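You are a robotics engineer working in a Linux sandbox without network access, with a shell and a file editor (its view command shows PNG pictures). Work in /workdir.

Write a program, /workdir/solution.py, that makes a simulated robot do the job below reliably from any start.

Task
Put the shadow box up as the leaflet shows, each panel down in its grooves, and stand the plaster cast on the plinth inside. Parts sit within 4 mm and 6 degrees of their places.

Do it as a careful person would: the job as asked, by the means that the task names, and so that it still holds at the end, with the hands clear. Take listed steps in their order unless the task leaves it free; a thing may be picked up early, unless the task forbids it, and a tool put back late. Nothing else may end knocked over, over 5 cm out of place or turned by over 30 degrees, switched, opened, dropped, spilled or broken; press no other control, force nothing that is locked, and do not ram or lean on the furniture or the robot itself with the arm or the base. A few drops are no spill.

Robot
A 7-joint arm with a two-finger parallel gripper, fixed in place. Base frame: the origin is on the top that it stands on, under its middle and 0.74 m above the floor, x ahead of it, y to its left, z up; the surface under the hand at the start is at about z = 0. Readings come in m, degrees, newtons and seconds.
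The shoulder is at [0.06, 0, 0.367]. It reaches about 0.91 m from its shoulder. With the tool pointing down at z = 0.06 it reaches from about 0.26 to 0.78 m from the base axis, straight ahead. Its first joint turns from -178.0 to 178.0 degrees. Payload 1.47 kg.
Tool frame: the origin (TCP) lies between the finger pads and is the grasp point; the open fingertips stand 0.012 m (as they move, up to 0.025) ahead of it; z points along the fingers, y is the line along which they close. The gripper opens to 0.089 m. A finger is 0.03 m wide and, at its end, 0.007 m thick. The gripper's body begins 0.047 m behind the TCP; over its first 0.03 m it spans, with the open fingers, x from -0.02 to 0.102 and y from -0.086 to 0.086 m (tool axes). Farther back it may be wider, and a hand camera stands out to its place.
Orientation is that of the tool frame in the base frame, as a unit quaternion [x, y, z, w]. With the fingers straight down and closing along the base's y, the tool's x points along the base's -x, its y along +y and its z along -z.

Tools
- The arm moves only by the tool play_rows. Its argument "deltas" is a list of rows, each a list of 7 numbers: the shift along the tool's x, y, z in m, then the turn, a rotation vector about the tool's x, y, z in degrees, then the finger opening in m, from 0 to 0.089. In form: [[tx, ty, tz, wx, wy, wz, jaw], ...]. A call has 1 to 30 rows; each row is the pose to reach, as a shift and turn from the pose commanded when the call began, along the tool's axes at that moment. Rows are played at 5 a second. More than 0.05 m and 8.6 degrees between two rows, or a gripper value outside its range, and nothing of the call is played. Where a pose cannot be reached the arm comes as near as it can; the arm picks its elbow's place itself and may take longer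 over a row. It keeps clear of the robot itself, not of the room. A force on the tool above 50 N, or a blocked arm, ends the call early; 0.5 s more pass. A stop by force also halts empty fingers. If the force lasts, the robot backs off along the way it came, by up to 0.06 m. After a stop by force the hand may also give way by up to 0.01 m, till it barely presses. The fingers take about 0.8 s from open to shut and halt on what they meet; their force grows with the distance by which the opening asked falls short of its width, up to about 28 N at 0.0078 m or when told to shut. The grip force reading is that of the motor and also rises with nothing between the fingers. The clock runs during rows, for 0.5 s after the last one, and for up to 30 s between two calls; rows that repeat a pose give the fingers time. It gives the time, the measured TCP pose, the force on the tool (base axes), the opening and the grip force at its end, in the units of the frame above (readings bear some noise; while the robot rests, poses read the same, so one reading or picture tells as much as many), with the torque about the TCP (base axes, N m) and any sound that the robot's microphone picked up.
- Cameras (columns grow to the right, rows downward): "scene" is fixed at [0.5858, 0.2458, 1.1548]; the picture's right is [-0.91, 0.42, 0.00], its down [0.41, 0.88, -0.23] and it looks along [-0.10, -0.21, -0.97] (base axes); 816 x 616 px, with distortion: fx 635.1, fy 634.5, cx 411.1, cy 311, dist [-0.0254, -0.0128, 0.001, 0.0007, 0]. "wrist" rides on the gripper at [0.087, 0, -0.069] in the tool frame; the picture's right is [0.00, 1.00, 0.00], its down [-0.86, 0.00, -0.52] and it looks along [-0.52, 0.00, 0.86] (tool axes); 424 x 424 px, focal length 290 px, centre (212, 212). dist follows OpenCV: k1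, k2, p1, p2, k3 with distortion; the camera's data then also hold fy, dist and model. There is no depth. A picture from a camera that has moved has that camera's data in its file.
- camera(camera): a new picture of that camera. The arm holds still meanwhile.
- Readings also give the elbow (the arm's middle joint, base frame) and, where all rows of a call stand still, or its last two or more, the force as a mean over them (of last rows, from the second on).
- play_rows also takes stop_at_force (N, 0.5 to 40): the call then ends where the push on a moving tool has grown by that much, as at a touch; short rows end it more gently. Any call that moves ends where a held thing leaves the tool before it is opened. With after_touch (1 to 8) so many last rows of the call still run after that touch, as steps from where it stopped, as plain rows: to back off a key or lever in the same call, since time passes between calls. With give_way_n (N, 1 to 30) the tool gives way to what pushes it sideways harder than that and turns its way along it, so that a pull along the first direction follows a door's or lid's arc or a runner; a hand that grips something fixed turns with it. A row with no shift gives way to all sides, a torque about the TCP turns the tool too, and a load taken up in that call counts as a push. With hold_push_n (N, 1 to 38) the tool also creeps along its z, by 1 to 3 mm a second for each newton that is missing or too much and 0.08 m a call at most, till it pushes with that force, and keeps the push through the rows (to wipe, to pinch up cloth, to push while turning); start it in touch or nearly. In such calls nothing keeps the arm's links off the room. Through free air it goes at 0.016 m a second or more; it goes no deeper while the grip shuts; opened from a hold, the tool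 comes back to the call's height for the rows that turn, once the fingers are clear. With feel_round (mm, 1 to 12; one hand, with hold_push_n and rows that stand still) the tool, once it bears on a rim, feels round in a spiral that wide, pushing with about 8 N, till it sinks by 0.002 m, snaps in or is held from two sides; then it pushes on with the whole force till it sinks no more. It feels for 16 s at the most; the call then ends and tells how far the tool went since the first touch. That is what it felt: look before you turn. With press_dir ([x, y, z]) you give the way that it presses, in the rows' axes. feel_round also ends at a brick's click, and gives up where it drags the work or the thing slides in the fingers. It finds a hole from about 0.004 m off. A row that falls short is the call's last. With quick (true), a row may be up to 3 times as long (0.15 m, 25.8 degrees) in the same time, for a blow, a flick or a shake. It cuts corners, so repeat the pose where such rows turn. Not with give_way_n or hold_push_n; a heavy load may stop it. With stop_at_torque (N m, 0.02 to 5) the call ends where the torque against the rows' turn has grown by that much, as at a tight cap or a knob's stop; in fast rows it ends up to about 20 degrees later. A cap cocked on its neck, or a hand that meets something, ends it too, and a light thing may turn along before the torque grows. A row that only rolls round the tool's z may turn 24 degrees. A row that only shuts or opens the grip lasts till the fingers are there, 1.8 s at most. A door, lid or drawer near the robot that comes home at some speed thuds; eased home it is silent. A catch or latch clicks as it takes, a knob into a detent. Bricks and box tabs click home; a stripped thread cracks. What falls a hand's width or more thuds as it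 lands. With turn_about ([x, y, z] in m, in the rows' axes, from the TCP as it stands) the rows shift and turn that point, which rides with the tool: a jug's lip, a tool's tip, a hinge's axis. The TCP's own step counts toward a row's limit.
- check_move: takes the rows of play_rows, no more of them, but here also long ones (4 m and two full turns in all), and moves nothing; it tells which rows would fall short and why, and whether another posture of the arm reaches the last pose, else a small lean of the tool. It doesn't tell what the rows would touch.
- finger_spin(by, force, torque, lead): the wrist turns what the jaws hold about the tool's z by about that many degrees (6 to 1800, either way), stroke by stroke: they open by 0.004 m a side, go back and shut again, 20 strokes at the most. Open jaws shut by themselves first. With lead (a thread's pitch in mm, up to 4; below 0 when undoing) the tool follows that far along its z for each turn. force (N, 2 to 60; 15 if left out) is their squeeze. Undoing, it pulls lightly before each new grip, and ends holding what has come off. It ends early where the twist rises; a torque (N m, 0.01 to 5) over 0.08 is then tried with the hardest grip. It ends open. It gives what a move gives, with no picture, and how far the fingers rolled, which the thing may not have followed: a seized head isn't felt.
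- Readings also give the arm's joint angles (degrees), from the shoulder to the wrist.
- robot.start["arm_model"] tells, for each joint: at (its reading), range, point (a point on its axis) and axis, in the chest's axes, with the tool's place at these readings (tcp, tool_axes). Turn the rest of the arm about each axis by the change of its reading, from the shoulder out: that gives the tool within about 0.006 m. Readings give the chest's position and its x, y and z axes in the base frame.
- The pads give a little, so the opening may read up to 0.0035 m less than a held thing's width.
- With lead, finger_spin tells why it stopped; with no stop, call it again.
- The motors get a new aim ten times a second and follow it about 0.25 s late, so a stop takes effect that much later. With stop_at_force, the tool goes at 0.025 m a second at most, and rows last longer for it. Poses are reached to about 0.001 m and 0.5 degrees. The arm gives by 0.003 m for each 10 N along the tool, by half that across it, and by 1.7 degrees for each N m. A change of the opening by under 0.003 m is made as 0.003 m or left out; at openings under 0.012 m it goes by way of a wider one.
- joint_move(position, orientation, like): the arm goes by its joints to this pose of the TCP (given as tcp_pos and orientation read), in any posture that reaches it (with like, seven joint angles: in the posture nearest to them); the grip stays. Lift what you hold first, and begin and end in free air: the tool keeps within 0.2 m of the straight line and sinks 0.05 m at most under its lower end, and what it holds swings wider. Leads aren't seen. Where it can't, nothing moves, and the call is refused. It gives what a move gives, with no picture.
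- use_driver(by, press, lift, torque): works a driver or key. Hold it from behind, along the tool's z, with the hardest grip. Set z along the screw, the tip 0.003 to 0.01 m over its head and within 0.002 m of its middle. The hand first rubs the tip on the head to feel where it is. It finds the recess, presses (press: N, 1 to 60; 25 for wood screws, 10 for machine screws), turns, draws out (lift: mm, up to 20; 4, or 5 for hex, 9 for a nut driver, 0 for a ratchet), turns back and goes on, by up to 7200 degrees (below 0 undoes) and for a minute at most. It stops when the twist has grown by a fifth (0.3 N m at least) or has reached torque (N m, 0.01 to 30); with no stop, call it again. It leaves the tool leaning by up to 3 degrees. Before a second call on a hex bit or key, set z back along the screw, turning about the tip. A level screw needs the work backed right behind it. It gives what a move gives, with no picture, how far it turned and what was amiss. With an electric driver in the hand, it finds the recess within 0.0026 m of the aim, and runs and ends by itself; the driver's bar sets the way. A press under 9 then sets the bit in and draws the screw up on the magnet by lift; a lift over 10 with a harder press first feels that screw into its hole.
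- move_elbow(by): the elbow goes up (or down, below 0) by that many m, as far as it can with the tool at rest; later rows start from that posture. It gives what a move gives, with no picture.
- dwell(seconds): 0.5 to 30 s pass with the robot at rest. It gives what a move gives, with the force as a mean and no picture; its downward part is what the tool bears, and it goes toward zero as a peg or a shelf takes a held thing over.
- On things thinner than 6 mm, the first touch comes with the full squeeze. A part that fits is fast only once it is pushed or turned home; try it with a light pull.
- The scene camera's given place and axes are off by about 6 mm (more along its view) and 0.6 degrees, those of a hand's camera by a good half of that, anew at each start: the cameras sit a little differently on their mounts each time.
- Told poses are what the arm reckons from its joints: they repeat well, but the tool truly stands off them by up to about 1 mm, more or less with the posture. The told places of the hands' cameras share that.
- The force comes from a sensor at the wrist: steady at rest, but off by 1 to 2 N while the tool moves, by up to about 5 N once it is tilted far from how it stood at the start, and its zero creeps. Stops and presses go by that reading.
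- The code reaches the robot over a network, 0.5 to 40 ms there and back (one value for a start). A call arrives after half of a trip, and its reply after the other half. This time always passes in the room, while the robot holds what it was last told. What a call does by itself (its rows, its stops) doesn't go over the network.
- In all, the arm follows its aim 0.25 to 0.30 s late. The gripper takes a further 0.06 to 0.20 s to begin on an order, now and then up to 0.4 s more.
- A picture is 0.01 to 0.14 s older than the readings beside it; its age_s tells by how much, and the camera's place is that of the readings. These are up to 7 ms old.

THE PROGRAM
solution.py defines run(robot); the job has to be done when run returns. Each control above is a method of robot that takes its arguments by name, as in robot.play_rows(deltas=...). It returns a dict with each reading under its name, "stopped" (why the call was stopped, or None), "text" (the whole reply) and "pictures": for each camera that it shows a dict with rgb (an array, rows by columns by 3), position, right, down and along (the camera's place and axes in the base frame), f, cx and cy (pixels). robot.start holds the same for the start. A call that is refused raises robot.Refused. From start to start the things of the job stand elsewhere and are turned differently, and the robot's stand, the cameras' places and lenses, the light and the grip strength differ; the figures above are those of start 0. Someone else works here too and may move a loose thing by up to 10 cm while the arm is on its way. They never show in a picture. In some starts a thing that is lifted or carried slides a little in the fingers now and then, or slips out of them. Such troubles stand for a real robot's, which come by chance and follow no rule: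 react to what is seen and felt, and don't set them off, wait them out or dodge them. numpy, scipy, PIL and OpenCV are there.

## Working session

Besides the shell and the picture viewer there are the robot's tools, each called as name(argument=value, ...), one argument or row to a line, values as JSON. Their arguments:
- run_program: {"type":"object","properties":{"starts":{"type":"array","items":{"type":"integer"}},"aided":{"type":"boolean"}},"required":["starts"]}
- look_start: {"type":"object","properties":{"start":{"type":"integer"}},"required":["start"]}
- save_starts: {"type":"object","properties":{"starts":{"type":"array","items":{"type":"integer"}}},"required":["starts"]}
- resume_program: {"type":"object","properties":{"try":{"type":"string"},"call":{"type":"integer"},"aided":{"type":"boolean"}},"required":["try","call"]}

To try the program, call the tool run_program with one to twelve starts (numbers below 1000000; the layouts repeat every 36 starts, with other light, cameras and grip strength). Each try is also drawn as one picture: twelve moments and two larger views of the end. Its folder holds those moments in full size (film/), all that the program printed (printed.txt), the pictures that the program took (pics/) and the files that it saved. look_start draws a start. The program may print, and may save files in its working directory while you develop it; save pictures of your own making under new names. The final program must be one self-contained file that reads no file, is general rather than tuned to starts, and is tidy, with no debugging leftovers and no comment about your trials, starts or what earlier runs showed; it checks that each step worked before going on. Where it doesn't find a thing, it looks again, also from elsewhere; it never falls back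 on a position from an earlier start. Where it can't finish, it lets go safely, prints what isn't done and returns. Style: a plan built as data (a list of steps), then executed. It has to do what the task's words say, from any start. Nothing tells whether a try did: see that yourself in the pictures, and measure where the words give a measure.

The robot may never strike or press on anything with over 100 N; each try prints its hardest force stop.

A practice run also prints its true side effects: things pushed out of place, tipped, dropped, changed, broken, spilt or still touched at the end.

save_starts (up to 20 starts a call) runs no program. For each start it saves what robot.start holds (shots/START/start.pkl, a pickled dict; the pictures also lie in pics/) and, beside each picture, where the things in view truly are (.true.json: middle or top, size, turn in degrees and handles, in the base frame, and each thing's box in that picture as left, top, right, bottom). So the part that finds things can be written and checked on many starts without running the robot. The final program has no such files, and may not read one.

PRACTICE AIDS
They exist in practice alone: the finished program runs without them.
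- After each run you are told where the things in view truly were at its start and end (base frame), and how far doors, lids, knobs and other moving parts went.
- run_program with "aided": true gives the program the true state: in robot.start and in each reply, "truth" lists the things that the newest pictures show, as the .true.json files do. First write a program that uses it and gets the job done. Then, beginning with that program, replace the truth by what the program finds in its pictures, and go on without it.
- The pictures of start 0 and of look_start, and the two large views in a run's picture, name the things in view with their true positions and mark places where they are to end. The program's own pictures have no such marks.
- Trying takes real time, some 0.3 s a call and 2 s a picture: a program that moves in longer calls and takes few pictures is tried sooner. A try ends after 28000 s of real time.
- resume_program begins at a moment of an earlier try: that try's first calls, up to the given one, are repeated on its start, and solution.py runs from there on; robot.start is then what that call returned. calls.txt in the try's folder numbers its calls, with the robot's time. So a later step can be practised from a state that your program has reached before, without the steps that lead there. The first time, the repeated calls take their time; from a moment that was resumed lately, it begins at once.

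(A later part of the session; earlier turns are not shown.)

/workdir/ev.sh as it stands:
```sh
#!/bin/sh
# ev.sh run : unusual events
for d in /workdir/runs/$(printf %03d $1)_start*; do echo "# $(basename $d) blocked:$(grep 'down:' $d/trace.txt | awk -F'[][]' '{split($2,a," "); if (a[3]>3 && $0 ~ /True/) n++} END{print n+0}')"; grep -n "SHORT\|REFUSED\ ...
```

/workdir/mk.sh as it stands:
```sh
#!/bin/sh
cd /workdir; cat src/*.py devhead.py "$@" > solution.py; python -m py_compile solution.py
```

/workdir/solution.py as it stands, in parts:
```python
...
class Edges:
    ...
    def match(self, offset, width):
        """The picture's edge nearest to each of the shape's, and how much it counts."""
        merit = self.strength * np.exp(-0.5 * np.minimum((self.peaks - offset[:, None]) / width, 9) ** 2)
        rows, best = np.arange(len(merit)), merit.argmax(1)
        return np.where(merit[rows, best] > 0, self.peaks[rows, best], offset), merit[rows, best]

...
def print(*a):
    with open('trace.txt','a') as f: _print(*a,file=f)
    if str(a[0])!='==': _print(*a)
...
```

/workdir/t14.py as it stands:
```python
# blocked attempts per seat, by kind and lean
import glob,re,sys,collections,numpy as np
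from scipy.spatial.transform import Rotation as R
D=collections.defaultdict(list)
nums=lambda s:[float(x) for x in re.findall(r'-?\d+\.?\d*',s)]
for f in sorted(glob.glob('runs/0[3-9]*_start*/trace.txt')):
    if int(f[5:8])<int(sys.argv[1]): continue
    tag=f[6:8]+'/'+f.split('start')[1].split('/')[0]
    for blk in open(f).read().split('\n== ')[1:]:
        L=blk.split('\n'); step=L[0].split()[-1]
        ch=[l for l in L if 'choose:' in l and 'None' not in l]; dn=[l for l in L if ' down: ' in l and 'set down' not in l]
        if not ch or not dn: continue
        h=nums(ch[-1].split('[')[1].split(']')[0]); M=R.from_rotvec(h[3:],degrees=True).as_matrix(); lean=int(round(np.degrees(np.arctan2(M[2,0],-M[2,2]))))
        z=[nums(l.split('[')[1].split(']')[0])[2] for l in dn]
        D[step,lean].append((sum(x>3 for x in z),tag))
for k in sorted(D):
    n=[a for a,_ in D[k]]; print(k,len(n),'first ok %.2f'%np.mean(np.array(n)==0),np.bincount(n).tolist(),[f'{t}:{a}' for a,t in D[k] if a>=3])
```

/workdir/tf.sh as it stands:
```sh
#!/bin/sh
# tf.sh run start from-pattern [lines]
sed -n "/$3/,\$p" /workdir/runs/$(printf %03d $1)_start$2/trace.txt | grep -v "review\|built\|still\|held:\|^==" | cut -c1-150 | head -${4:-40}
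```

run_program(
  starts=[355,357,361,362,363],
)

```text
start 355: the program ran to its end; ended at 634 s after 394 calls; force stops 0; side effects: none; picture: runs/055_start355/film.png
truly, at the start (base frame, m): stage floor middle [0.325, -0.244, 0.014], turned 60.0 degrees; corner post middle [0.451, -0.668, 0.099], turned 86.0 degrees; corner post middle [0.322, -0.66, 0.099], turned 86.0 degrees; end post middle [0.387, -0.664, 0.099], turned 86.0 degrees; end post middle [0.257, -0.656, 0.099], turned 86.0 degrees; back panel middle [0.315, 0.155, 0.083], turned -178.0 degrees; side panel middle [0.318, 0.065, 0.083], turned -178.0 degrees; side panel middle [0.322, -0.025, 0.083], turned -178.0 degrees; tie rail middle [0.259, -0.602, 0.011], turned -14.0 degrees; tie rail middle [0.359, -0.545, 0.011], turned 176.0 degrees; roof shade middle [0.344, -0.467, 0.017], turned 176.0 degrees; turning plinth middle [0.521, -0.018, 0.016], turned -28.0 degrees; plaster cast middle [0.232, 0.275, 0.023], turned -174.0 degrees; parts board middle [0.358, 0.069, 0.014], turned 92.0 degrees
truly, at the end (base frame, m): stage floor middle [0.325, -0.244, 0.014], turned 60.0 degrees; corner post middle [0.317, -0.113, 0.096], turned -30.0 degrees; corner post middle [0.208, -0.304, 0.096], turned 61.0 degrees; end post middle [0.442, -0.184, 0.096], turned -120.0 degrees; end post middle [0.333, -0.376, 0.096], turned -120.0 degrees; back panel middle [0.262, -0.208, 0.093], turned 60.0 degrees; side panel middle [0.271, -0.341, 0.093], turned 150.0 degrees; tie rail middle [0.379, -0.149, 0.173], turned 150.0 degrees; tie rail middle [0.27, -0.34, 0.173], turned -30.0 degrees; roof shade middle [0.277, -0.216, 0.181], turned 60.0 degrees; turning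 plinth middle [0.336, -0.25, 0.029], turned -30.0 degrees; plaster cast middle [0.335, -0.251, 0.08], turned -102.0 degrees; parts board middle [0.358, 0.069, 0.014], turned 92.0 degrees
back right post: the corner post slipped out of the fingers
roof shade: the roof shade sticks above its place
roof shade: the roof shade sticks above its place

start 357: the program ran to its end; ended at 612 s after 366 calls; force stops 0; side effects: none; picture: runs/055_start357/film.png
truly, at the start (base frame, m): stage floor middle [0.387, -0.206, 0.014], turned 180.0 degrees; corner post middle [0.492, -0.647, 0.099], turned 91.0 degrees; corner post middle [0.362, -0.649, 0.099], turned 91.0 degrees; end post middle [0.427, -0.648, 0.099], turned 91.0 degrees; end post middle [0.297, -0.65, 0.099], turned 91.0 degrees; back panel middle [0.314, 0.199, 0.083], turned -175.0 degrees; side panel middle [0.322, 0.109, 0.083], turned -175.0 degrees; side panel middle [0.329, 0.019, 0.083], turned -175.0 degrees; tie rail middle [0.391, -0.587, 0.011], turned -179.0 degrees; tie rail middle [0.21, -0.493, 0.01], turned -83.0 degrees; roof shade middle [0.368, -0.455, 0.017], turned -179.0 degrees; turning plinth middle [0.443, 0.035, 0.017], turned -163.0 degrees; plaster cast middle [0.296, 0.16, 0.052], turned -177.0 degrees; parts board middle [0.361, 0.114, 0.014], turned 95.0 degrees
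truly, at the end (base frame, m): stage floor middle [0.387, -0.206, 0.014], turned 180.0 degrees; corner post middle [0.277, -0.278, 0.096], turned 89.0 degrees; corner post middle [0.497, -0.279, 0.096], turned 180.0 degrees; end post middle [0.278, -0.133, 0.096], turned 0.0 degrees; end post middle [0.498, -0.135, 0.096], turned 0.0 degrees; side panel middle [0.498, -0.207, 0.093], turned 90.0 degrees; side panel middle [0.278, -0.206, 0.093], turned 90.0 degrees; tie rail middle [0.498, -0.207, 0.173], turned 90.0 degrees; tie rail middle [0.278, -0.206, 0.173], turned 90.0 degrees; roof shade middle [0.388, -0.262, 0.181], turned 180.0 degrees; turning plinth middle [0.387, -0.194, 0.029], turned -176.0 degrees; plaster cast middle [0.388, -0.194, 0.08], turned 11.0 degrees; parts board middle [0.37, -0.545, 0.011], turned 91.0 degrees
plinth: the plinth has been moved
plaster cast: the cast slipped out of the fingers
plaster cast: there is no way to take the cast

start 361: the program ran to its end; ended at 552 s after 337 calls; force stops 0; side effects: none; picture: runs/055_start361/film.png
truly, at the start (base frame, m): stage floor middle [0.434, 0.099, 0.014], turned 112.0 degrees; corner post middle [0.794, -0.132, 0.099], turned 138.0 degrees; corner post middle [0.707, -0.229, 0.099], turned 138.0 degrees; end post middle [0.751, -0.181, 0.099], turned 138.0 degrees; end post middle [0.664, -0.277, 0.099], turned 138.0 degrees; back panel middle [0.121, 0.366, 0.083], turned -134.0 degrees; side panel middle [0.186, 0.304, 0.083], turned -134.0 degrees; side panel middle [0.251, 0.242, 0.083], turned -134.0 degrees; tie rail middle [0.705, -0.172, 0.011], turned -130.0 degrees; tie rail middle [0.741, -0.022, 0.009], turned -31.0 degrees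; roof shade middle [0.57, -0.092, 0.017], turned -132.0 degrees; turning plinth middle [0.244, 0.49, 0.017], turned 126.0 degrees; plaster cast middle [0.274, 0.397, 0.052], turned 47.0 degrees; parts board middle [0.212, 0.335, 0.014], turned 136.0 degrees
truly, at the end (base frame, m): stage floor middle [0.434, 0.099, 0.014], turned 112.0 degrees; corner post middle [0.325, 0.174, 0.096], turned 22.0 degrees; corner post middle [0.408, -0.03, 0.096], turned 112.0 degrees; end post middle [0.459, 0.228, 0.096], turned -67.0 degrees; end post middle [0.542, 0.025, 0.096], turned -68.0 degrees; back panel middle [0.366, 0.072, 0.093], turned -68.0 degrees; side panel middle [0.476, -0.002, 0.093], turned -158.0 degrees; side panel middle [0.392, 0.2, 0.093], turned -158.0 degrees; tie rail middle [0.393, 0.2, 0.173], turned -158.0 degrees; tie rail middle [0.475, -0.003, 0.173], turned -158.0 degrees; roof shade middle [0.381, 0.077, 0.181], turned 112.0 degrees; turning plinth middle [0.445, 0.103, 0.029], turned -3.0 degrees; plaster cast middle [0.445, 0.103, 0.08], turned 158.0 degrees; parts board middle [0.212, 0.334, 0.014], turned 136.0 degrees
plinth: the plinth has been moved

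start 362: the program ran to its end; ended at 499 s after 298 calls; force stops 0; side effects: none; picture: runs/055_start362/film.png
truly, at the start (base frame, m): stage floor middle [0.431, 0.097, 0.014], turned 133.0 degrees; corner post middle [0.78, -0.105, 0.099], turned 140.0 degrees; corner post middle [0.696, -0.204, 0.099], turned 140.0 degrees; end post middle [0.738, -0.155, 0.099], turned 140.0 degrees; end post middle [0.653, -0.254, 0.099], turned 140.0 degrees; back panel middle [0.111, 0.341, 0.083], turned -132.0 degrees; side panel middle [0.178, 0.281, 0.083], turned -132.0 degrees; side panel middle [0.245, 0.221, 0.083], turned -132.0 degrees; tie rail middle [0.561, -0.256, 0.011], turned -39.0 degrees; tie rail middle [0.662, -0.089, 0.011], turned 58.0 degrees; roof shade middle [0.555, -0.071, 0.017], turned -130.0 degrees; turning plinth middle [0.311, 0.421, 0.017], turned -15.0 degrees; plaster cast middle [0.229, 0.477, 0.052], turned 86.0 degrees; leaflet middle [0.308, -0.301, 0.133], turned 147.0 degrees; parts board middle [0.623, -0.129, 0.011], turned 140.0 degrees
truly, at the end (base frame, m): stage floor middle [0.431, 0.097, 0.014], turned 133.0 degrees; corner post middle [0.303, 0.129, 0.096], turned 43.0 degrees; corner post middle [0.452, -0.033, 0.096], turned 133.0 degrees; end post middle [0.409, 0.226, 0.096], turned -47.0 degrees; end post middle [0.558, 0.065, 0.096], turned -48.0 degrees; side panel middle [0.505, 0.017, 0.093], turned 43.0 degrees; tie rail middle [0.356, 0.178, 0.173], turned 42.0 degrees; tie rail middle [0.505, 0.017, 0.173], turned -137.0 degrees; roof shade middle [0.389, 0.059, 0.181], turned 132.0 degrees; turning plinth middle [0.439, 0.105, 0.029], turned 117.0 degrees; plaster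 cast middle [0.439, 0.106, 0.08], turned -142.0 degrees; parts board middle [0.203, 0.312, 0.014], turned 138.0 degrees; leaflet middle [0.308, -0.301, 0.133], turned 147.0 degrees

start 363: the program ran to its end; ended at 575 s after 348 calls; force stops 0; side effects: none; picture: runs/055_start363/film.png
truly, at the start (base frame, m): stage floor middle [0.348, -0.23, 0.014], turned 94.0 degrees; corner post middle [0.454, -0.64, 0.099], turned 93.0 degrees; corner post middle [0.325, -0.647, 0.099], turned 93.0 degrees; end post middle [0.39, -0.643, 0.099], turned 93.0 degrees; end post middle [0.26, -0.651, 0.099], turned 93.0 degrees; back panel middle [0.315, 0.158, 0.083], turned 180.0 degrees; side panel middle [0.315, 0.068, 0.083], turned 180.0 degrees; side panel middle [0.315, -0.022, 0.083], turned 180.0 degrees; tie rail middle [0.323, -0.589, 0.011], turned 2.0 degrees; tie rail middle [0.402, -0.518, 0.011], turned 171.0 degrees; roof shade middle [0.324, -0.453, 0.017], turned -177.0 degrees; turning plinth middle [0.494, -0.07, 0.016], turned 179.0 degrees; plaster cast middle [0.493, 0.163, 0.052], turned -102.0 degrees; parts board middle [0.355, 0.07, 0.014], turned 90.0 degrees
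truly, at the end (base frame, m): stage floor middle [0.348, -0.23, 0.014], turned 94.0 degrees; corner post middle [0.268, -0.125, 0.096], turned 4.0 degrees; corner post middle [0.284, -0.345, 0.096], turned 94.0 degrees; end post middle [0.412, -0.115, 0.096], turned -86.0 degrees; end post middle [0.428, -0.334, 0.096], turned -86.0 degrees; back panel middle [0.276, -0.235, 0.093], turned 94.0 degrees; side panel middle [0.357, -0.339, 0.093], turned 4.0 degrees; side panel middle [0.34, -0.119, 0.093], turned -176.0 degrees; tie rail middle [0.34, -0.12, 0.173], turned -176.0 degrees; tie rail middle [0.356, -0.339, 0.173], turned -176.0 degrees; roof shade middle [0.292, -0.233, 0.181], turned 94.0 degrees; turning plinth middle [0.36, -0.229, 0.029], turned 43.0 degrees; plaster cast middle [0.361, -0.228, 0.08], turned -10.0 degrees; parts board middle [0.355, 0.066, 0.014], turned 90.0 degrees
plinth: the plinth has been moved
plinth: the plinth slipped out of the fingers
```

```bash
cd /workdir && ./ev.sh 55; python t14.py 55
```

```text
# 055_start355 blocked:4
42:  t98 v15 WIDER: share 0.40 sup 170 [-1.17 1.23 0. 0. 0. 0.29]
54:  t127 v18 LOST: time_s: 126.9; tcp_pos: [0.4429, -0.6568, 0.2777]; orientation: [0.966
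55:back right post: the corner post slipped out of the fingers
239:roof shade: the roof shade sticks above its place
273:roof shade: the roof shade sticks above its place
# 055_start357 blocked:2
46:  t110 v16 unwind: [ -58.7   20.2   24.4  102.     1.2   66.  -124.8] [-47.36  35.3   -
108:plinth: the plinth has been moved
141:  t334 v43 LOST: time_s: 334.0; tcp_pos: [0.2949, 0.1608, 0.2667]; orientation: [0.708
142:plaster cast: the cast slipped out of the fingers
157:plaster cast: there is no way to take the cast
# 055_start361 blocked:1
92:plinth: the plinth has been moved
199:  t453 v60 drag: [ 703.57 -173.27 40.54 90. -155.88 -0. ] [-19.15  16.07   0.  ]
# 055_start362 blocked:0
# 055_start363 blocked:0
99:plinth: the plinth has been moved
118:  t280 v37 LOST: time_s: 280.1; tcp_pos: [0.3641, -0.2254, 0.1572]; orientation: [0.76
119:plinth: the plinth slipped out of the fingers
('cast', 0) 4 first ok 1.00 [4] []
('cast', 60) 1 first ok 1.00 [1] []
('panel', 0) 15 first ok 0.93 [14, 1] []
('plinth', 0) 2 first ok 1.00 [2] []
('plinth', 15) 3 first ok 1.00 [3] []
('post', 0) 9 first ok 1.00 [9] []
('post', 12) 7 first ok 1.00 [7] []
('post', 22) 2 first ok 1.00 [2] []
('post', 30) 1 first ok 1.00 [1] []
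('post', 60) 1 first ok 0.00 [0, 1] []
('rail', 0) 10 first ok 0.90 [9, 1] []
('shade', 0) 7 first ok 0.71 [5, 1, 0, 1] ['55/355:3']
```

```bash
cd /workdir && sed -n '/== roof/,$p' runs/055_start355/trace.txt | grep -v "review\|ways\|still\|held" | cut -c1-120; ./tf.sh 55 357 "LOST" 32;  grep -B6 -A22 "plinth has been" runs/055_start363/trace.txt | grep -v review | cut -c1-130
```

```text
== roof shade
  t508 v65 choose: 0.0032 [-25. 0. 11. 0. 180. 0.] 0.0720 True
  t513 v66 pick: share 0.62 sup 235 [ 0.39 -0.4 1.43 -0.07 0.18 -0.08]
  t515 v67 pick: share 0.61 sup 462 [ 0.07 0.03 -0.54 -0.15 -0.23 -0.02]
  t521 v68 grip: 0.0559 [-0.2, 0.3, 0.1]
  t522 v68 lift: 0.0559 0.6000
  t529 v69 slid: share 0.80 sup 158 [17.92 0.48 1.54 0.24 2.8 -0.08] 64
  t529 v69 REPLAN: [-18.22 0.47 -3.17 -0.24 2.83 0.08]
  t532 v70 slid: share 0.79 sup 157 [ 0.57 -0.09 -0.1 -0.21 -0.04 0.01] 62
  t532 v70 built: share 0.87 sup 177 [-0.36 0.74 0.03 -0.01 -0.01 0.31]
  t539 v70 down: [ 0.3  -0.4   4.39] [0.0, 0.1, 0.5] True
  t548 v70 press: 4.1118
roof shade: the roof shade sticks above its place
== roof shade
  t549 v70 choose: 0.0010 [ 25. 0. 11. 180. 0. 0.] 0.0720 True
  t554 v71 pick: share 0.72 sup 230 [ 3.46 -1.34 -0.09 -0.06 -3.21 -0.04]
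  t557 v72 pick: share 0.69 sup 452 [ 1.51 -0.01 0.2 -1.14 0.12 -0. ]
  t563 v73 grip: 0.0559 [-0.2, 0.1, 0.1]
  t564 v73 lift: 0.0559 0.7000
  t566 v74 slid: share 0.78 sup 146 [ 0.78 0.32 0.23 -0.05 -0.25 -0.06] 55
  t566 v74 built: share 0.85 sup 174 [-0.42 0.2 -0.01 0. 0. 0.05]
  t572 v74 down: [0.75 0.34 9.38] [0.1, 0.2, 0.4] True
  t574 v75 slid: share 0.78 sup 149 [-4.08 -0.01 0.88 -0.05 0.09 -0.01] 57
  t574 v75 built: share 0.85 sup 170 [-0.6 0.1 -0.01 0. 0. 0.05]
  t581 v75 down: [0.55 0.45 5.27] [-0.2, 0.4, 1.0] True
  t584 v76 slid: share 0.88 sup 133 [19.68 0.07 3.92 0.48 2.39 0.01] 64
  t584 v76 REPLAN: [15.74 -0.37 0.07 0.37 -2.09 0.05]
  t587 v77 slid: share 0.87 sup 155 [14.06 -0.14 -0.48 -0.38 0.09 0.02] 74
  t587 v77 REPLAN: [14.08 0.06 -0.04 -0.38 -0.09 -0.01]
  t590 v78 slid: share 0.89 sup 155 [ 0.18 0.01 -0.01 0.03 -0.02 0. ] 76
  t590 v78 built: share 0.90 sup 192 [-0.73 0.28 -0. 0.01 -0. 0.09]
  t597 v78 down: [-0.74 -0.56  4.18] [-0.1, 0.0, 0.0] True
  t605 v78 press: 4.4473
roof shade: the roof shade sticks above its place
== roof shade
  t606 v78 choose: 0.0009 [ 25. 0. 11. 180. 0. 0.] 0.0720 True
  t607 v79 pick: share 0.75 sup 230 [ 0.55 -0.12 -0.01 1.53 2.53 0.03]
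  t611 v80 pick: share 0.71 sup 441 [-0.02 -0.02 -0.02 2.49 0.01 -0.03]
  t616 v81 grip: 0.0559 [-0.5, 0.2, 0.1]
  t618 v81 lift: 0.0559 0.6000
  t619 v82 slid: share 0.81 sup 148 [-18.71 0.23 0.27 -0.43 0.05 0.01] 61
  t619 v82 REPLAN: [-19.06 -0.31 0.18 -0.43 0.08 -0.01]
  t622 v83 slid: share 0.79 sup 148 [-0.07 0.01 0.01 0. 0.01 -0.02] 58
  t622 v83 built: share 0.65 sup 202 [-0.26 0.3 0.01 0. -0. 0.12]
  t630 v83 down: [ 0.06  0.   -0.63] [-0.3, 0.0, 0.2] True
  t633 v84 pick: share 0.86 sup 214 [-0.1 -0.18 -0.49 -0.04 -0.01 -0.22]
  t334 v43 LOST: time_s: 334.0; tcp_pos: [0.2949, 0.1608, 0.2667]; orientation: [0.708, 0.706, 0.001, -0.002]; force: [-0.4, -0.1, 0.5]; wrist_torque:
plaster cast: the cast slipped out of the fingers
  t341 v46 find: cast 1.3191 [303.41 160.17 110.04 0.31 0.52 -5.62]
  t341 v46    fit: share 0.51 sup 30 [300.18 163.48 106.49 -1.38 0.6 -5.6 ]
  t341 v46 choose: inf None None None
  t351 v47 pick: share 0.73 sup 120 [ 1.17 -1.8 -3.77 0.93 1.26 10.17]
  t351 v47 choose: inf None None None
plaster cast: there is no way to take the cast
  t358 v50 find: cast 1.3272 [302.44 160. 107.72 0.72 0.15 -6. ]
  t358 v50    fit: share 0.49 sup 29 [300.74 160. 103.4 2.08 1.64 -5.93]
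  t358 v50 choose: 4.8706 [ 0. 0. -3. 127.28 127.28 0. ] 0.0460 True
  t371 v51 pick: share 0.79 sup 88 [-1.16 1.07 -3.92 -1.56 -1.44 3.42]
  t373 v52 pick: share 0.78 sup 89 [ 0.03 -0.4 -0.85 0.08 -0.16 -0. ]
  t378 v52 grip: 0.0288 [-0.2, -0.6, 0.4]
  t379 v52 lift: 0.0288 1.1000
  t388 v53 ways: 4 [51, 50, 49, 50, 49, 50, 49, 50, 4, -11, -19, -24]
  t388 v53 slid: share 0.76 sup 141 [-0.37 -0.36 6.08 -0.15 -0.7 -0. ] 51
  t388 v53 plinth: share 0.55 sup 86 [ 0.08 -0.47]
  t394 v53 down: [ 0.29  0.52 -0.24] [-0.3, -0.2, 0.5] True
  t397 v54 pick: share 0.87 sup 95 [-0.58 -0.72 -0.61 -0.1 -0.08 0. ]
  t397 v54 choose: 0.0383 [ 48. 0. -30. 180. 0. 0.] 0.0280 True
  t403 v55 pick: share 0.59 sup 158 [ 0.36 0.06 -0. 0.05 -0.02 -0.22]
  t406 v56 pick: share 0.57 sup 339 [-0.09 0.04 0. -0.09 -0.01 -0.05]
  t411 v56 grip: 0.0041 [-0.7, -0.2, 0.7]
  t413 v56 lift: 0.0041 0.9000
  t421 v57 ways: 38 [38, 37, 38, 39, 37, 37, 37, 39, 29, 31, 28, 20]
  t421 v57 slid: share 0.67 sup 144 [-0.07 -0.46 3.42 -0.04 -0.32 0.09] 39
  t434 v57 down: [ 1.3  -0.89 -3.88] [-0.6, 0.1, 1.3] True
  t438 v58 pick: share 0.46 sup 140 [ 0. 0.58 -0. -0.04 0. -0.12]
  t438 v58 choose: 0.5976 [ 10. 0. -30. 180. 0. 0.] 0.0280 True
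  t442 v59 pick: share 0.69 sup 126 [-0.05 1.31 -0.04 -0.21 0. 0.01]
  t445 v60 pick: share 0.67 sup 264 [ 0.25 0.21 0. -0.25 0.01 0.21]
  t230 v30 still: share 0.70 sup 160 [-0.58 -1.33 -0.06 0.22 -0.37 -0.72]
  t230 v30 pick: share 0.75 sup 160 [-1.24 -1.35 -0.3 1.12 -2.99 -1.7 ]
  t230 v30 choose: 2.9881 [ -3.88 0. 3.49 178.46 0. 23.49] 0.0740 True
  t240 v31 still: share 0.74 sup 120 [-0.91 0.18 -0.26 -0.22 -0.08 -0.68]
  t240 v31 pick: share 0.71 sup 278 [-0.64 0.33 -1.3 -0.88 0.28 0.89]
  t242 v32 still: share 0.14 sup 154 [-4.37 2.6 -0.08 -0.05 -0.03 -0.12]
plinth: the plinth has been moved
== plinth
  t250 v35 find: plinth 1.7773 [ 502.96 -125.4 25.84 3.86 -3.17 8.21]
  t250 v35    fit: share 0.75 sup 108 [ 503.48 -125.65 24.52 2.19 -1.56 8.37]
== plinth
  t250 v35 choose: 2.2361 [ 0. 0. 2. 90. 155.88 0. ] 0.0740 True
  t262 v36 still: share 0.71 sup 158 [ 0.4 -0.4 -0.2 -0.26 0.08 0.21]
  t262 v36 pick: share 0.74 sup 265 [ 0.41 -0.07 -0.13 -1.91 0.7 -2.37]
  t264 v37 still: share 0.70 sup 168 [-0.76 1.46 -0.52 0.04 0.34 -4.56]
  t264 v37 pick: share 0.55 sup 435 [ 0.35 -1.1 -2.95 1.85 1.21 0.03]
  t270 v37 grip: 0.0577 [-0.1, -0.2, 0.2]
  t271 v37 lift: 0.0577 0.7000
  t280 v37 LOST: time_s: 280.1; tcp_pos: [0.3641, -0.2254, 0.1572]; orientation: [0.767, -0.642, 0.0, -0.002]; force: [0.0, -0.2, 
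plinth: the plinth slipped out of the fingers
== plinth
```

```bash
cd /workdir && cat > final.py <<'EOF'
import glob,re,ast
s=''.join(open(f).read() for f in sorted(glob.glob('src/*.py')))
s='\n'.join(l for l in s.split('\n') if not re.match(r'\s*(trace\(|print\("==")',l))
s=re.sub(r'\n{4,}','\n\n\n',s).rstrip()+'\n'
ast.parse(s); assert 'trace' not in s
open('solution.py','w').write(s); print(len(s.split('\n')),'lines; longest',max(map(len,s.split('\n'))))
EOF
python final.py; head -5 solution.py; ./mk.sh
```

```text
2021 lines; longest 153
import contextlib
import functools
import itertools

import cv2
```

run_program(
  starts=[364,365,366,367,368,369],
)

```text
start 364: the program ran to its end; ended at 506 s after 305 calls; force stops 0; side effects: none; picture: runs/056_start364/film.png
truly, at the start (base frame, m): stage floor middle [0.339, -0.246, 0.014], turned 12.0 degrees; corner post middle [0.459, -0.667, 0.099], turned 82.0 degrees; corner post middle [0.33, -0.649, 0.099], turned 82.0 degrees; end post middle [0.395, -0.658, 0.099], turned 82.0 degrees; end post middle [0.266, -0.639, 0.099], turned 82.0 degrees; back panel middle [0.327, 0.139, 0.083], turned 178.0 degrees; side panel middle [0.324, 0.049, 0.083], turned 178.0 degrees; side panel middle [0.322, -0.041, 0.083], turned 178.0 degrees; tie rail middle [0.201, -0.657, 0.011], turned -82.0 degrees; tie rail middle [0.335, -0.578, 0.011], turned -180.0 degrees; roof shade middle [0.368, -0.458, 0.017], turned 172.0 degrees; turning plinth middle [0.485, 0.055, 0.017], turned -39.0 degrees; plaster cast middle [0.508, 0.161, 0.052], turned -72.0 degrees; parts board middle [0.364, 0.05, 0.014], turned 88.0 degrees; leaflet middle [0.001, -0.459, 0.133], turned 101.0 degrees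; parts board middle [0.355, -0.547, 0.011], turned 82.0 degrees
truly, at the end (base frame, m): stage floor middle [0.339, -0.246, 0.014], turned 12.0 degrees; corner post middle [0.432, -0.152, 0.096], turned -78.0 degrees; corner post middle [0.217, -0.198, 0.096], turned 13.0 degrees; end post middle [0.461, -0.293, 0.096], turned -168.0 degrees; end post middle [0.247, -0.34, 0.096], turned -168.0 degrees; side panel middle [0.232, -0.27, 0.093], turned 102.0 degrees; tie rail middle [0.447, -0.223, 0.173], turned -78.0 degrees; tie rail middle [0.232, -0.269, 0.173], turned 102.0 degrees; roof shade middle [0.328, -0.191, 0.181], turned 12.0 degrees; turning plinth middle [0.342, -0.258, 0.029], turned -146.0 degrees; plaster cast middle [0.342, -0.258, 0.08], turned -62.0 degrees; parts board middle [0.364, 0.049, 0.014], turned 89.0 degrees

start 365: the program ran to its end; ended at 513 s after 311 calls; force stops 0; side effects: none; picture: runs/056_start365/film.png
truly, at the start (base frame, m): stage floor middle [0.383, -0.239, 0.014], turned -172.0 degrees; corner post middle [0.451, -0.616, 0.099], turned 94.0 degrees; corner post middle [0.321, -0.624, 0.099], turned 94.0 degrees; end post middle [0.386, -0.62, 0.099], turned 94.0 degrees; end post middle [0.256, -0.628, 0.099], turned 94.0 degrees; back panel middle [0.32, 0.151, 0.083], turned 179.0 degrees; side panel middle [0.318, 0.061, 0.083], turned 179.0 degrees; side panel middle [0.316, -0.029, 0.083], turned 179.0 degrees; tie rail middle [0.347, -0.56, 0.011], turned -176.0 degrees; tie rail middle [0.208, -0.641, 0.011], turned 98.0 degrees; roof shade middle [0.319, -0.429, 0.017], turned -176.0 degrees; turning plinth middle [0.523, -0.026, 0.015], turned -78.0 degrees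; plaster cast middle [0.44, 0.066, 0.052], turned 124.0 degrees; parts board middle [0.358, 0.062, 0.014], turned 89.0 degrees
truly, at the end (base frame, m): stage floor middle [0.383, -0.239, 0.014], turned -172.0 degrees; corner post middle [0.285, -0.327, 0.096], turned 99.0 degrees; corner post middle [0.503, -0.294, 0.096], turned -172.0 degrees; end post middle [0.264, -0.184, 0.096], turned 9.0 degrees; end post middle [0.481, -0.152, 0.096], turned 8.0 degrees; back panel middle [0.394, -0.31, 0.093], turned 9.0 degrees; side panel middle [0.491, -0.223, 0.093], turned 99.0 degrees; side panel middle [0.274, -0.256, 0.093], turned -82.0 degrees; tie rail middle [0.492, -0.223, 0.173], turned 99.0 degrees; tie rail middle [0.275, -0.255, 0.173], turned -82.0 degrees; roof shade middle [0.391, -0.294, 0.181], turned -171.0 degrees; turning plinth middle [0.382, -0.227, 0.029], turned 38.0 degrees; plaster cast middle [0.381, -0.227, 0.08], turned -34.0 degrees; parts board middle [0.325, -0.519, 0.011], turned 94.0 degrees
plaster cast: the cast has been moved

start 366: the program ran to its end; ended at 515 s after 301 calls; force stops 0; side effects: none; picture: runs/056_start366/film.png
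truly, at the start (base frame, m): stage floor middle [0.368, -0.227, 0.014], turned -23.0 degrees; corner post middle [0.492, -0.634, 0.099], turned 90.0 degrees; corner post middle [0.362, -0.633, 0.099], turned 90.0 degrees; end post middle [0.427, -0.634, 0.099], turned 90.0 degrees; end post middle [0.297, -0.633, 0.099], turned 90.0 degrees; back panel middle [0.33, 0.152, 0.083], turned 179.0 degrees; side panel middle [0.329, 0.062, 0.083], turned 179.0 degrees; side panel middle [0.328, -0.028, 0.083], turned 179.0 degrees; tie rail middle [0.363, -0.572, 0.011], turned 165.0 degrees; tie rail middle [0.393, -0.516, 0.011], turned 180.0 degrees; roof shade middle [0.373, -0.439, 0.017], turned 180.0 degrees; turning plinth middle [0.456, -0.028, 0.017], turned -143.0 degrees; plaster cast middle [0.501, 0.117, 0.052], turned -31.0 degrees; parts board middle [0.373, -0.529, 0.011], turned 90.0 degrees; leaflet middle [-0.014, -0.441, 0.133], turned 106.0 degrees
truly, at the end (base frame, m): stage floor middle [0.368, -0.227, 0.014], turned -23.0 degrees; corner post middle [0.497, -0.204, 0.096], turned -113.0 degrees; corner post middle [0.295, -0.118, 0.096], turned -23.0 degrees; end post middle [0.441, -0.336, 0.096], turned 157.0 degrees; end post middle [0.238, -0.25, 0.096], turned 157.0 degrees; back panel middle [0.397, -0.161, 0.093], turned 157.0 degrees; side panel middle [0.267, -0.183, 0.093], turned 67.0 degrees; side panel middle [0.469, -0.271, 0.093], turned -113.0 degrees; tie rail middle [0.267, -0.184, 0.173], turned 67.0 degrees; tie rail middle [0.47, -0.27, 0.173], turned 67.0 degrees; roof shade middle [0.39, -0.175, 0.181], turned -23.0 degrees; turning plinth middle [0.363, -0.238, 0.029], turned 44.0 degrees; plaster cast middle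 [0.364, -0.239, 0.08], turned -54.0 degrees; parts board middle [0.369, 0.063, 0.014], turned 89.0 degrees

start 367: the program ran to its end; ended at 497 s after 307 calls; force stops 0; side effects: none; picture: runs/056_start367/film.png
truly, at the start (base frame, m): stage floor middle [0.422, -0.228, 0.014], turned -67.0 degrees; corner post middle [0.47, -0.644, 0.099], turned 97.0 degrees; corner post middle [0.341, -0.659, 0.099], turned 97.0 degrees; end post middle [0.406, -0.652, 0.099], turned 97.0 degrees; end post middle [0.277, -0.667, 0.099], turned 97.0 degrees; back panel middle [0.315, 0.158, 0.083], turned 180.0 degrees; side panel middle [0.315, 0.068, 0.083], turned 180.0 degrees; side panel middle [0.315, -0.022, 0.083], turned 180.0 degrees; tie rail middle [0.387, -0.598, 0.011], turned 20.0 degrees; tie rail middle [0.357, -0.538, 0.011], turned -173.0 degrees; roof shade middle [0.328, -0.465, 0.017], turned -173.0 degrees; turning plinth middle [0.519, 0.059, 0.016], turned -29.0 degrees; plaster cast middle [0.49, 0.179, 0.052], turned -123.0 degrees
truly, at the end (base frame, m): stage floor middle [0.422, -0.228, 0.014], turned -67.0 degrees; corner post middle [0.532, -0.301, 0.096], turned -157.0 degrees; corner post middle [0.445, -0.099, 0.096], turned -67.0 degrees; end post middle [0.399, -0.357, 0.096], turned 113.0 degrees; end post middle [0.313, -0.155, 0.096], turned 113.0 degrees; back panel middle [0.489, -0.2, 0.093], turned 113.0 degrees; side panel middle [0.379, -0.126, 0.093], turned -157.0 degrees; side panel middle [0.465, -0.33, 0.093], turned -157.0 degrees; tie rail middle [0.465, -0.33, 0.173], turned 23.0 degrees; tie rail middle [0.379, -0.127, 0.173], turned -157.0 degrees; roof shade middle [0.475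, -0.206, 0.181], turned -67.0 degrees; turning plinth middle [0.411, -0.233, 0.029], turned -175.0 degrees; plaster cast middle [0.411, -0.233, 0.08], turned 170.0 degrees

start 368: the program ran to its end; ended at 498 s after 306 calls; force stops 0; side effects: none; picture: runs/056_start368/film.png
truly, at the start (base frame, m): stage floor middle [0.419, -0.174, 0.014], turned 83.0 degrees; corner post middle [0.497, -0.574, 0.099], turned 92.0 degrees; corner post middle [0.367, -0.578, 0.099], turned 92.0 degrees; end post middle [0.432, -0.576, 0.099], turned 92.0 degrees; end post middle [0.302, -0.58, 0.099], turned 92.0 degrees; back panel middle [0.315, 0.208, 0.083], turned 180.0 degrees; side panel middle [0.315, 0.118, 0.083], turned 180.0 degrees; side panel middle [0.315, 0.028, 0.083], turned 180.0 degrees; tie rail middle [0.347, -0.509, 0.011], turned 180.0 degrees; tie rail middle [0.393, -0.459, 0.011], turned -178.0 degrees; roof shade middle [0.371, -0.384, 0.017], turned -178.0 degrees; turning plinth middle [0.492, 0.098, 0.017], turned 135.0 degrees; plaster cast middle [0.345, 0.17, 0.052], turned -176.0 degrees
truly, at the end (base frame, m): stage floor middle [0.419, -0.174, 0.014], turned 83.0 degrees; corner post middle [0.361, -0.056, 0.096], turned -7.0 degrees; corner post middle [0.335, -0.275, 0.096], turned 84.0 degrees; end post middle [0.478, -0.291, 0.096], turned -96.0 degrees; end post middle [0.503, -0.073, 0.096], turned -97.0 degrees; back panel middle [0.348, -0.166, 0.093], turned -97.0 degrees; side panel middle [0.407, -0.283, 0.093], turned 173.0 degrees; side panel middle [0.433, -0.066, 0.093], turned 173.0 degrees; tie rail middle [0.432, -0.066, 0.173], turned 173.0 degrees; tie rail middle [0.407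, -0.284, 0.173], turned -7.0 degrees; roof shade middle [0.364, -0.168, 0.181], turned 83.0 degrees; turning plinth middle [0.431, -0.176, 0.029], turned -36.0 degrees; plaster cast middle [0.431, -0.176, 0.08], turned -74.0 degrees; parts board middle [0.355, 0.12, 0.014], turned 90.0 degrees
right tie rail: the tie rail has been moved

start 369: the program ran to its end; ended at 504 s after 299 calls; force stops 0; side effects: none; picture: runs/056_start369/film.png
truly, at the start (base frame, m): stage floor middle [0.379, -0.108, 0.014], turned 18.0 degrees; corner post middle [0.448, -0.532, 0.099], turned 85.0 degrees; corner post middle [0.319, -0.52, 0.099], turned 85.0 degrees; end post middle [0.384, -0.526, 0.099], turned 85.0 degrees; end post middle [0.254, -0.514, 0.099], turned 85.0 degrees; back panel middle [0.315, 0.258, 0.083], turned 180.0 degrees; side panel middle [0.315, 0.168, 0.083], turned 180.0 degrees; side panel middle [0.315, 0.078, 0.083], turned 180.0 degrees; tie rail middle [0.32, -0.466, 0.011], turned -3.0 degrees; tie rail middle [0.36, -0.405, 0.011], turned 175.0 degrees; roof shade middle [0.347, -0.328, 0.017], turned 175.0 degrees; turning plinth middle [0.504, 0.166, 0.017], turned 67.0 degrees; plaster cast middle [0.489, 0.287, 0.052], turned -148.0 degrees; parts board middle [0.355, 0.17, 0.014], turned 90.0 degrees
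truly, at the end (base frame, m): stage floor middle [0.38, -0.108, 0.014], turned 18.0 degrees; corner post middle [0.462, -0.005, 0.096], turned -72.0 degrees; corner post middle [0.253, -0.074, 0.096], turned 17.0 degrees; end post middle [0.298, -0.211, 0.096], turned -162.0 degrees; end post middle [0.507, -0.142, 0.096], turned -163.0 degrees; side panel middle [0.276, -0.143, 0.093], turned 108.0 degrees; side panel middle [0.484, -0.074, 0.093], turned -72.0 degrees; tie rail middle [0.485, -0.073, 0.173], turned -72.0 degrees; tie rail middle [0.276, -0.143, 0.173], turned 108.0 degrees; roof shade middle [0.363, -0.054, 0.181], turned 18.0 degrees; turning plinth middle [0.384, -0.119, 0.029], turned 175.0 degrees; plaster cast middle [0.384, -0.12, 0.08], turned -41.0 degrees; parts board middle [0.355, 0.164, 0.014], turned 90.0 degrees
```

```bash
cd /workdir && ./ev.sh 56
```

```text
# 056_start364 blocked:3
201:  t460 v60 WIDER: share 0.50 sup 306 [-0.34 0.57 0. -0. 0. 0.25]
# 056_start365 blocked:0
108:plaster cast: the cast has been moved
# 056_start366 blocked:1
# 056_start367 blocked:3
# 056_start368 blocked:0
177:right tie rail: the tie rail has been moved
# 056_start369 blocked:1
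```

```bash
cd /workdir; ls; cat final.py; wc -l src/*.py
```

```text
__pycache__
cam.py
cfg.sh
dev.py
devhead.py
drops.py
ed.py
ev.sh
exp1.py
exp2.py
exp3.py
exp4.py
exp5.py
exp6.py
exp7.py
exp8.py
exphead.py
final.py
lg.py
lib0.py
mk.sh
mont.py
o.png
pics
runs
shots
sm.py
solution.py
src
start0
t1.py
t10.py
t11.py
t12.py
t13.py
t14.py
t15.py
t2.py
t3.py
t3.sh
t4.py
t5.py
t6.py
t7.py
t8.py
t9.py
tf.sh
tmp
tr.py
truthfind.py
import glob,re,ast
s=''.join(open(f).read() for f in sorted(glob.glob('src/*.py')))
s='\n'.join(l for l in s.split('\n') if not re.match(r'\s*(trace\(|print\("==")',l))
s=re.sub(r'\n{4,}','\n\n\n',s).rstrip()+'\n'
ast.parse(s); assert 'trace' not in s
open('solution.py','w').write(s); print(len(s.split('\n')),'lines; longest',max(map(len,s.split('\n'))))
    85 src/10_geometry.py
   192 src/20_shapes.py
   211 src/25_kit.py
   258 src/30_views.py
   161 src/35_finder.py
   223 src/40_arm.py
   186 src/50_bench.py
   210 src/60_planner.py
   527 src/70_job.py
  2053 total
```

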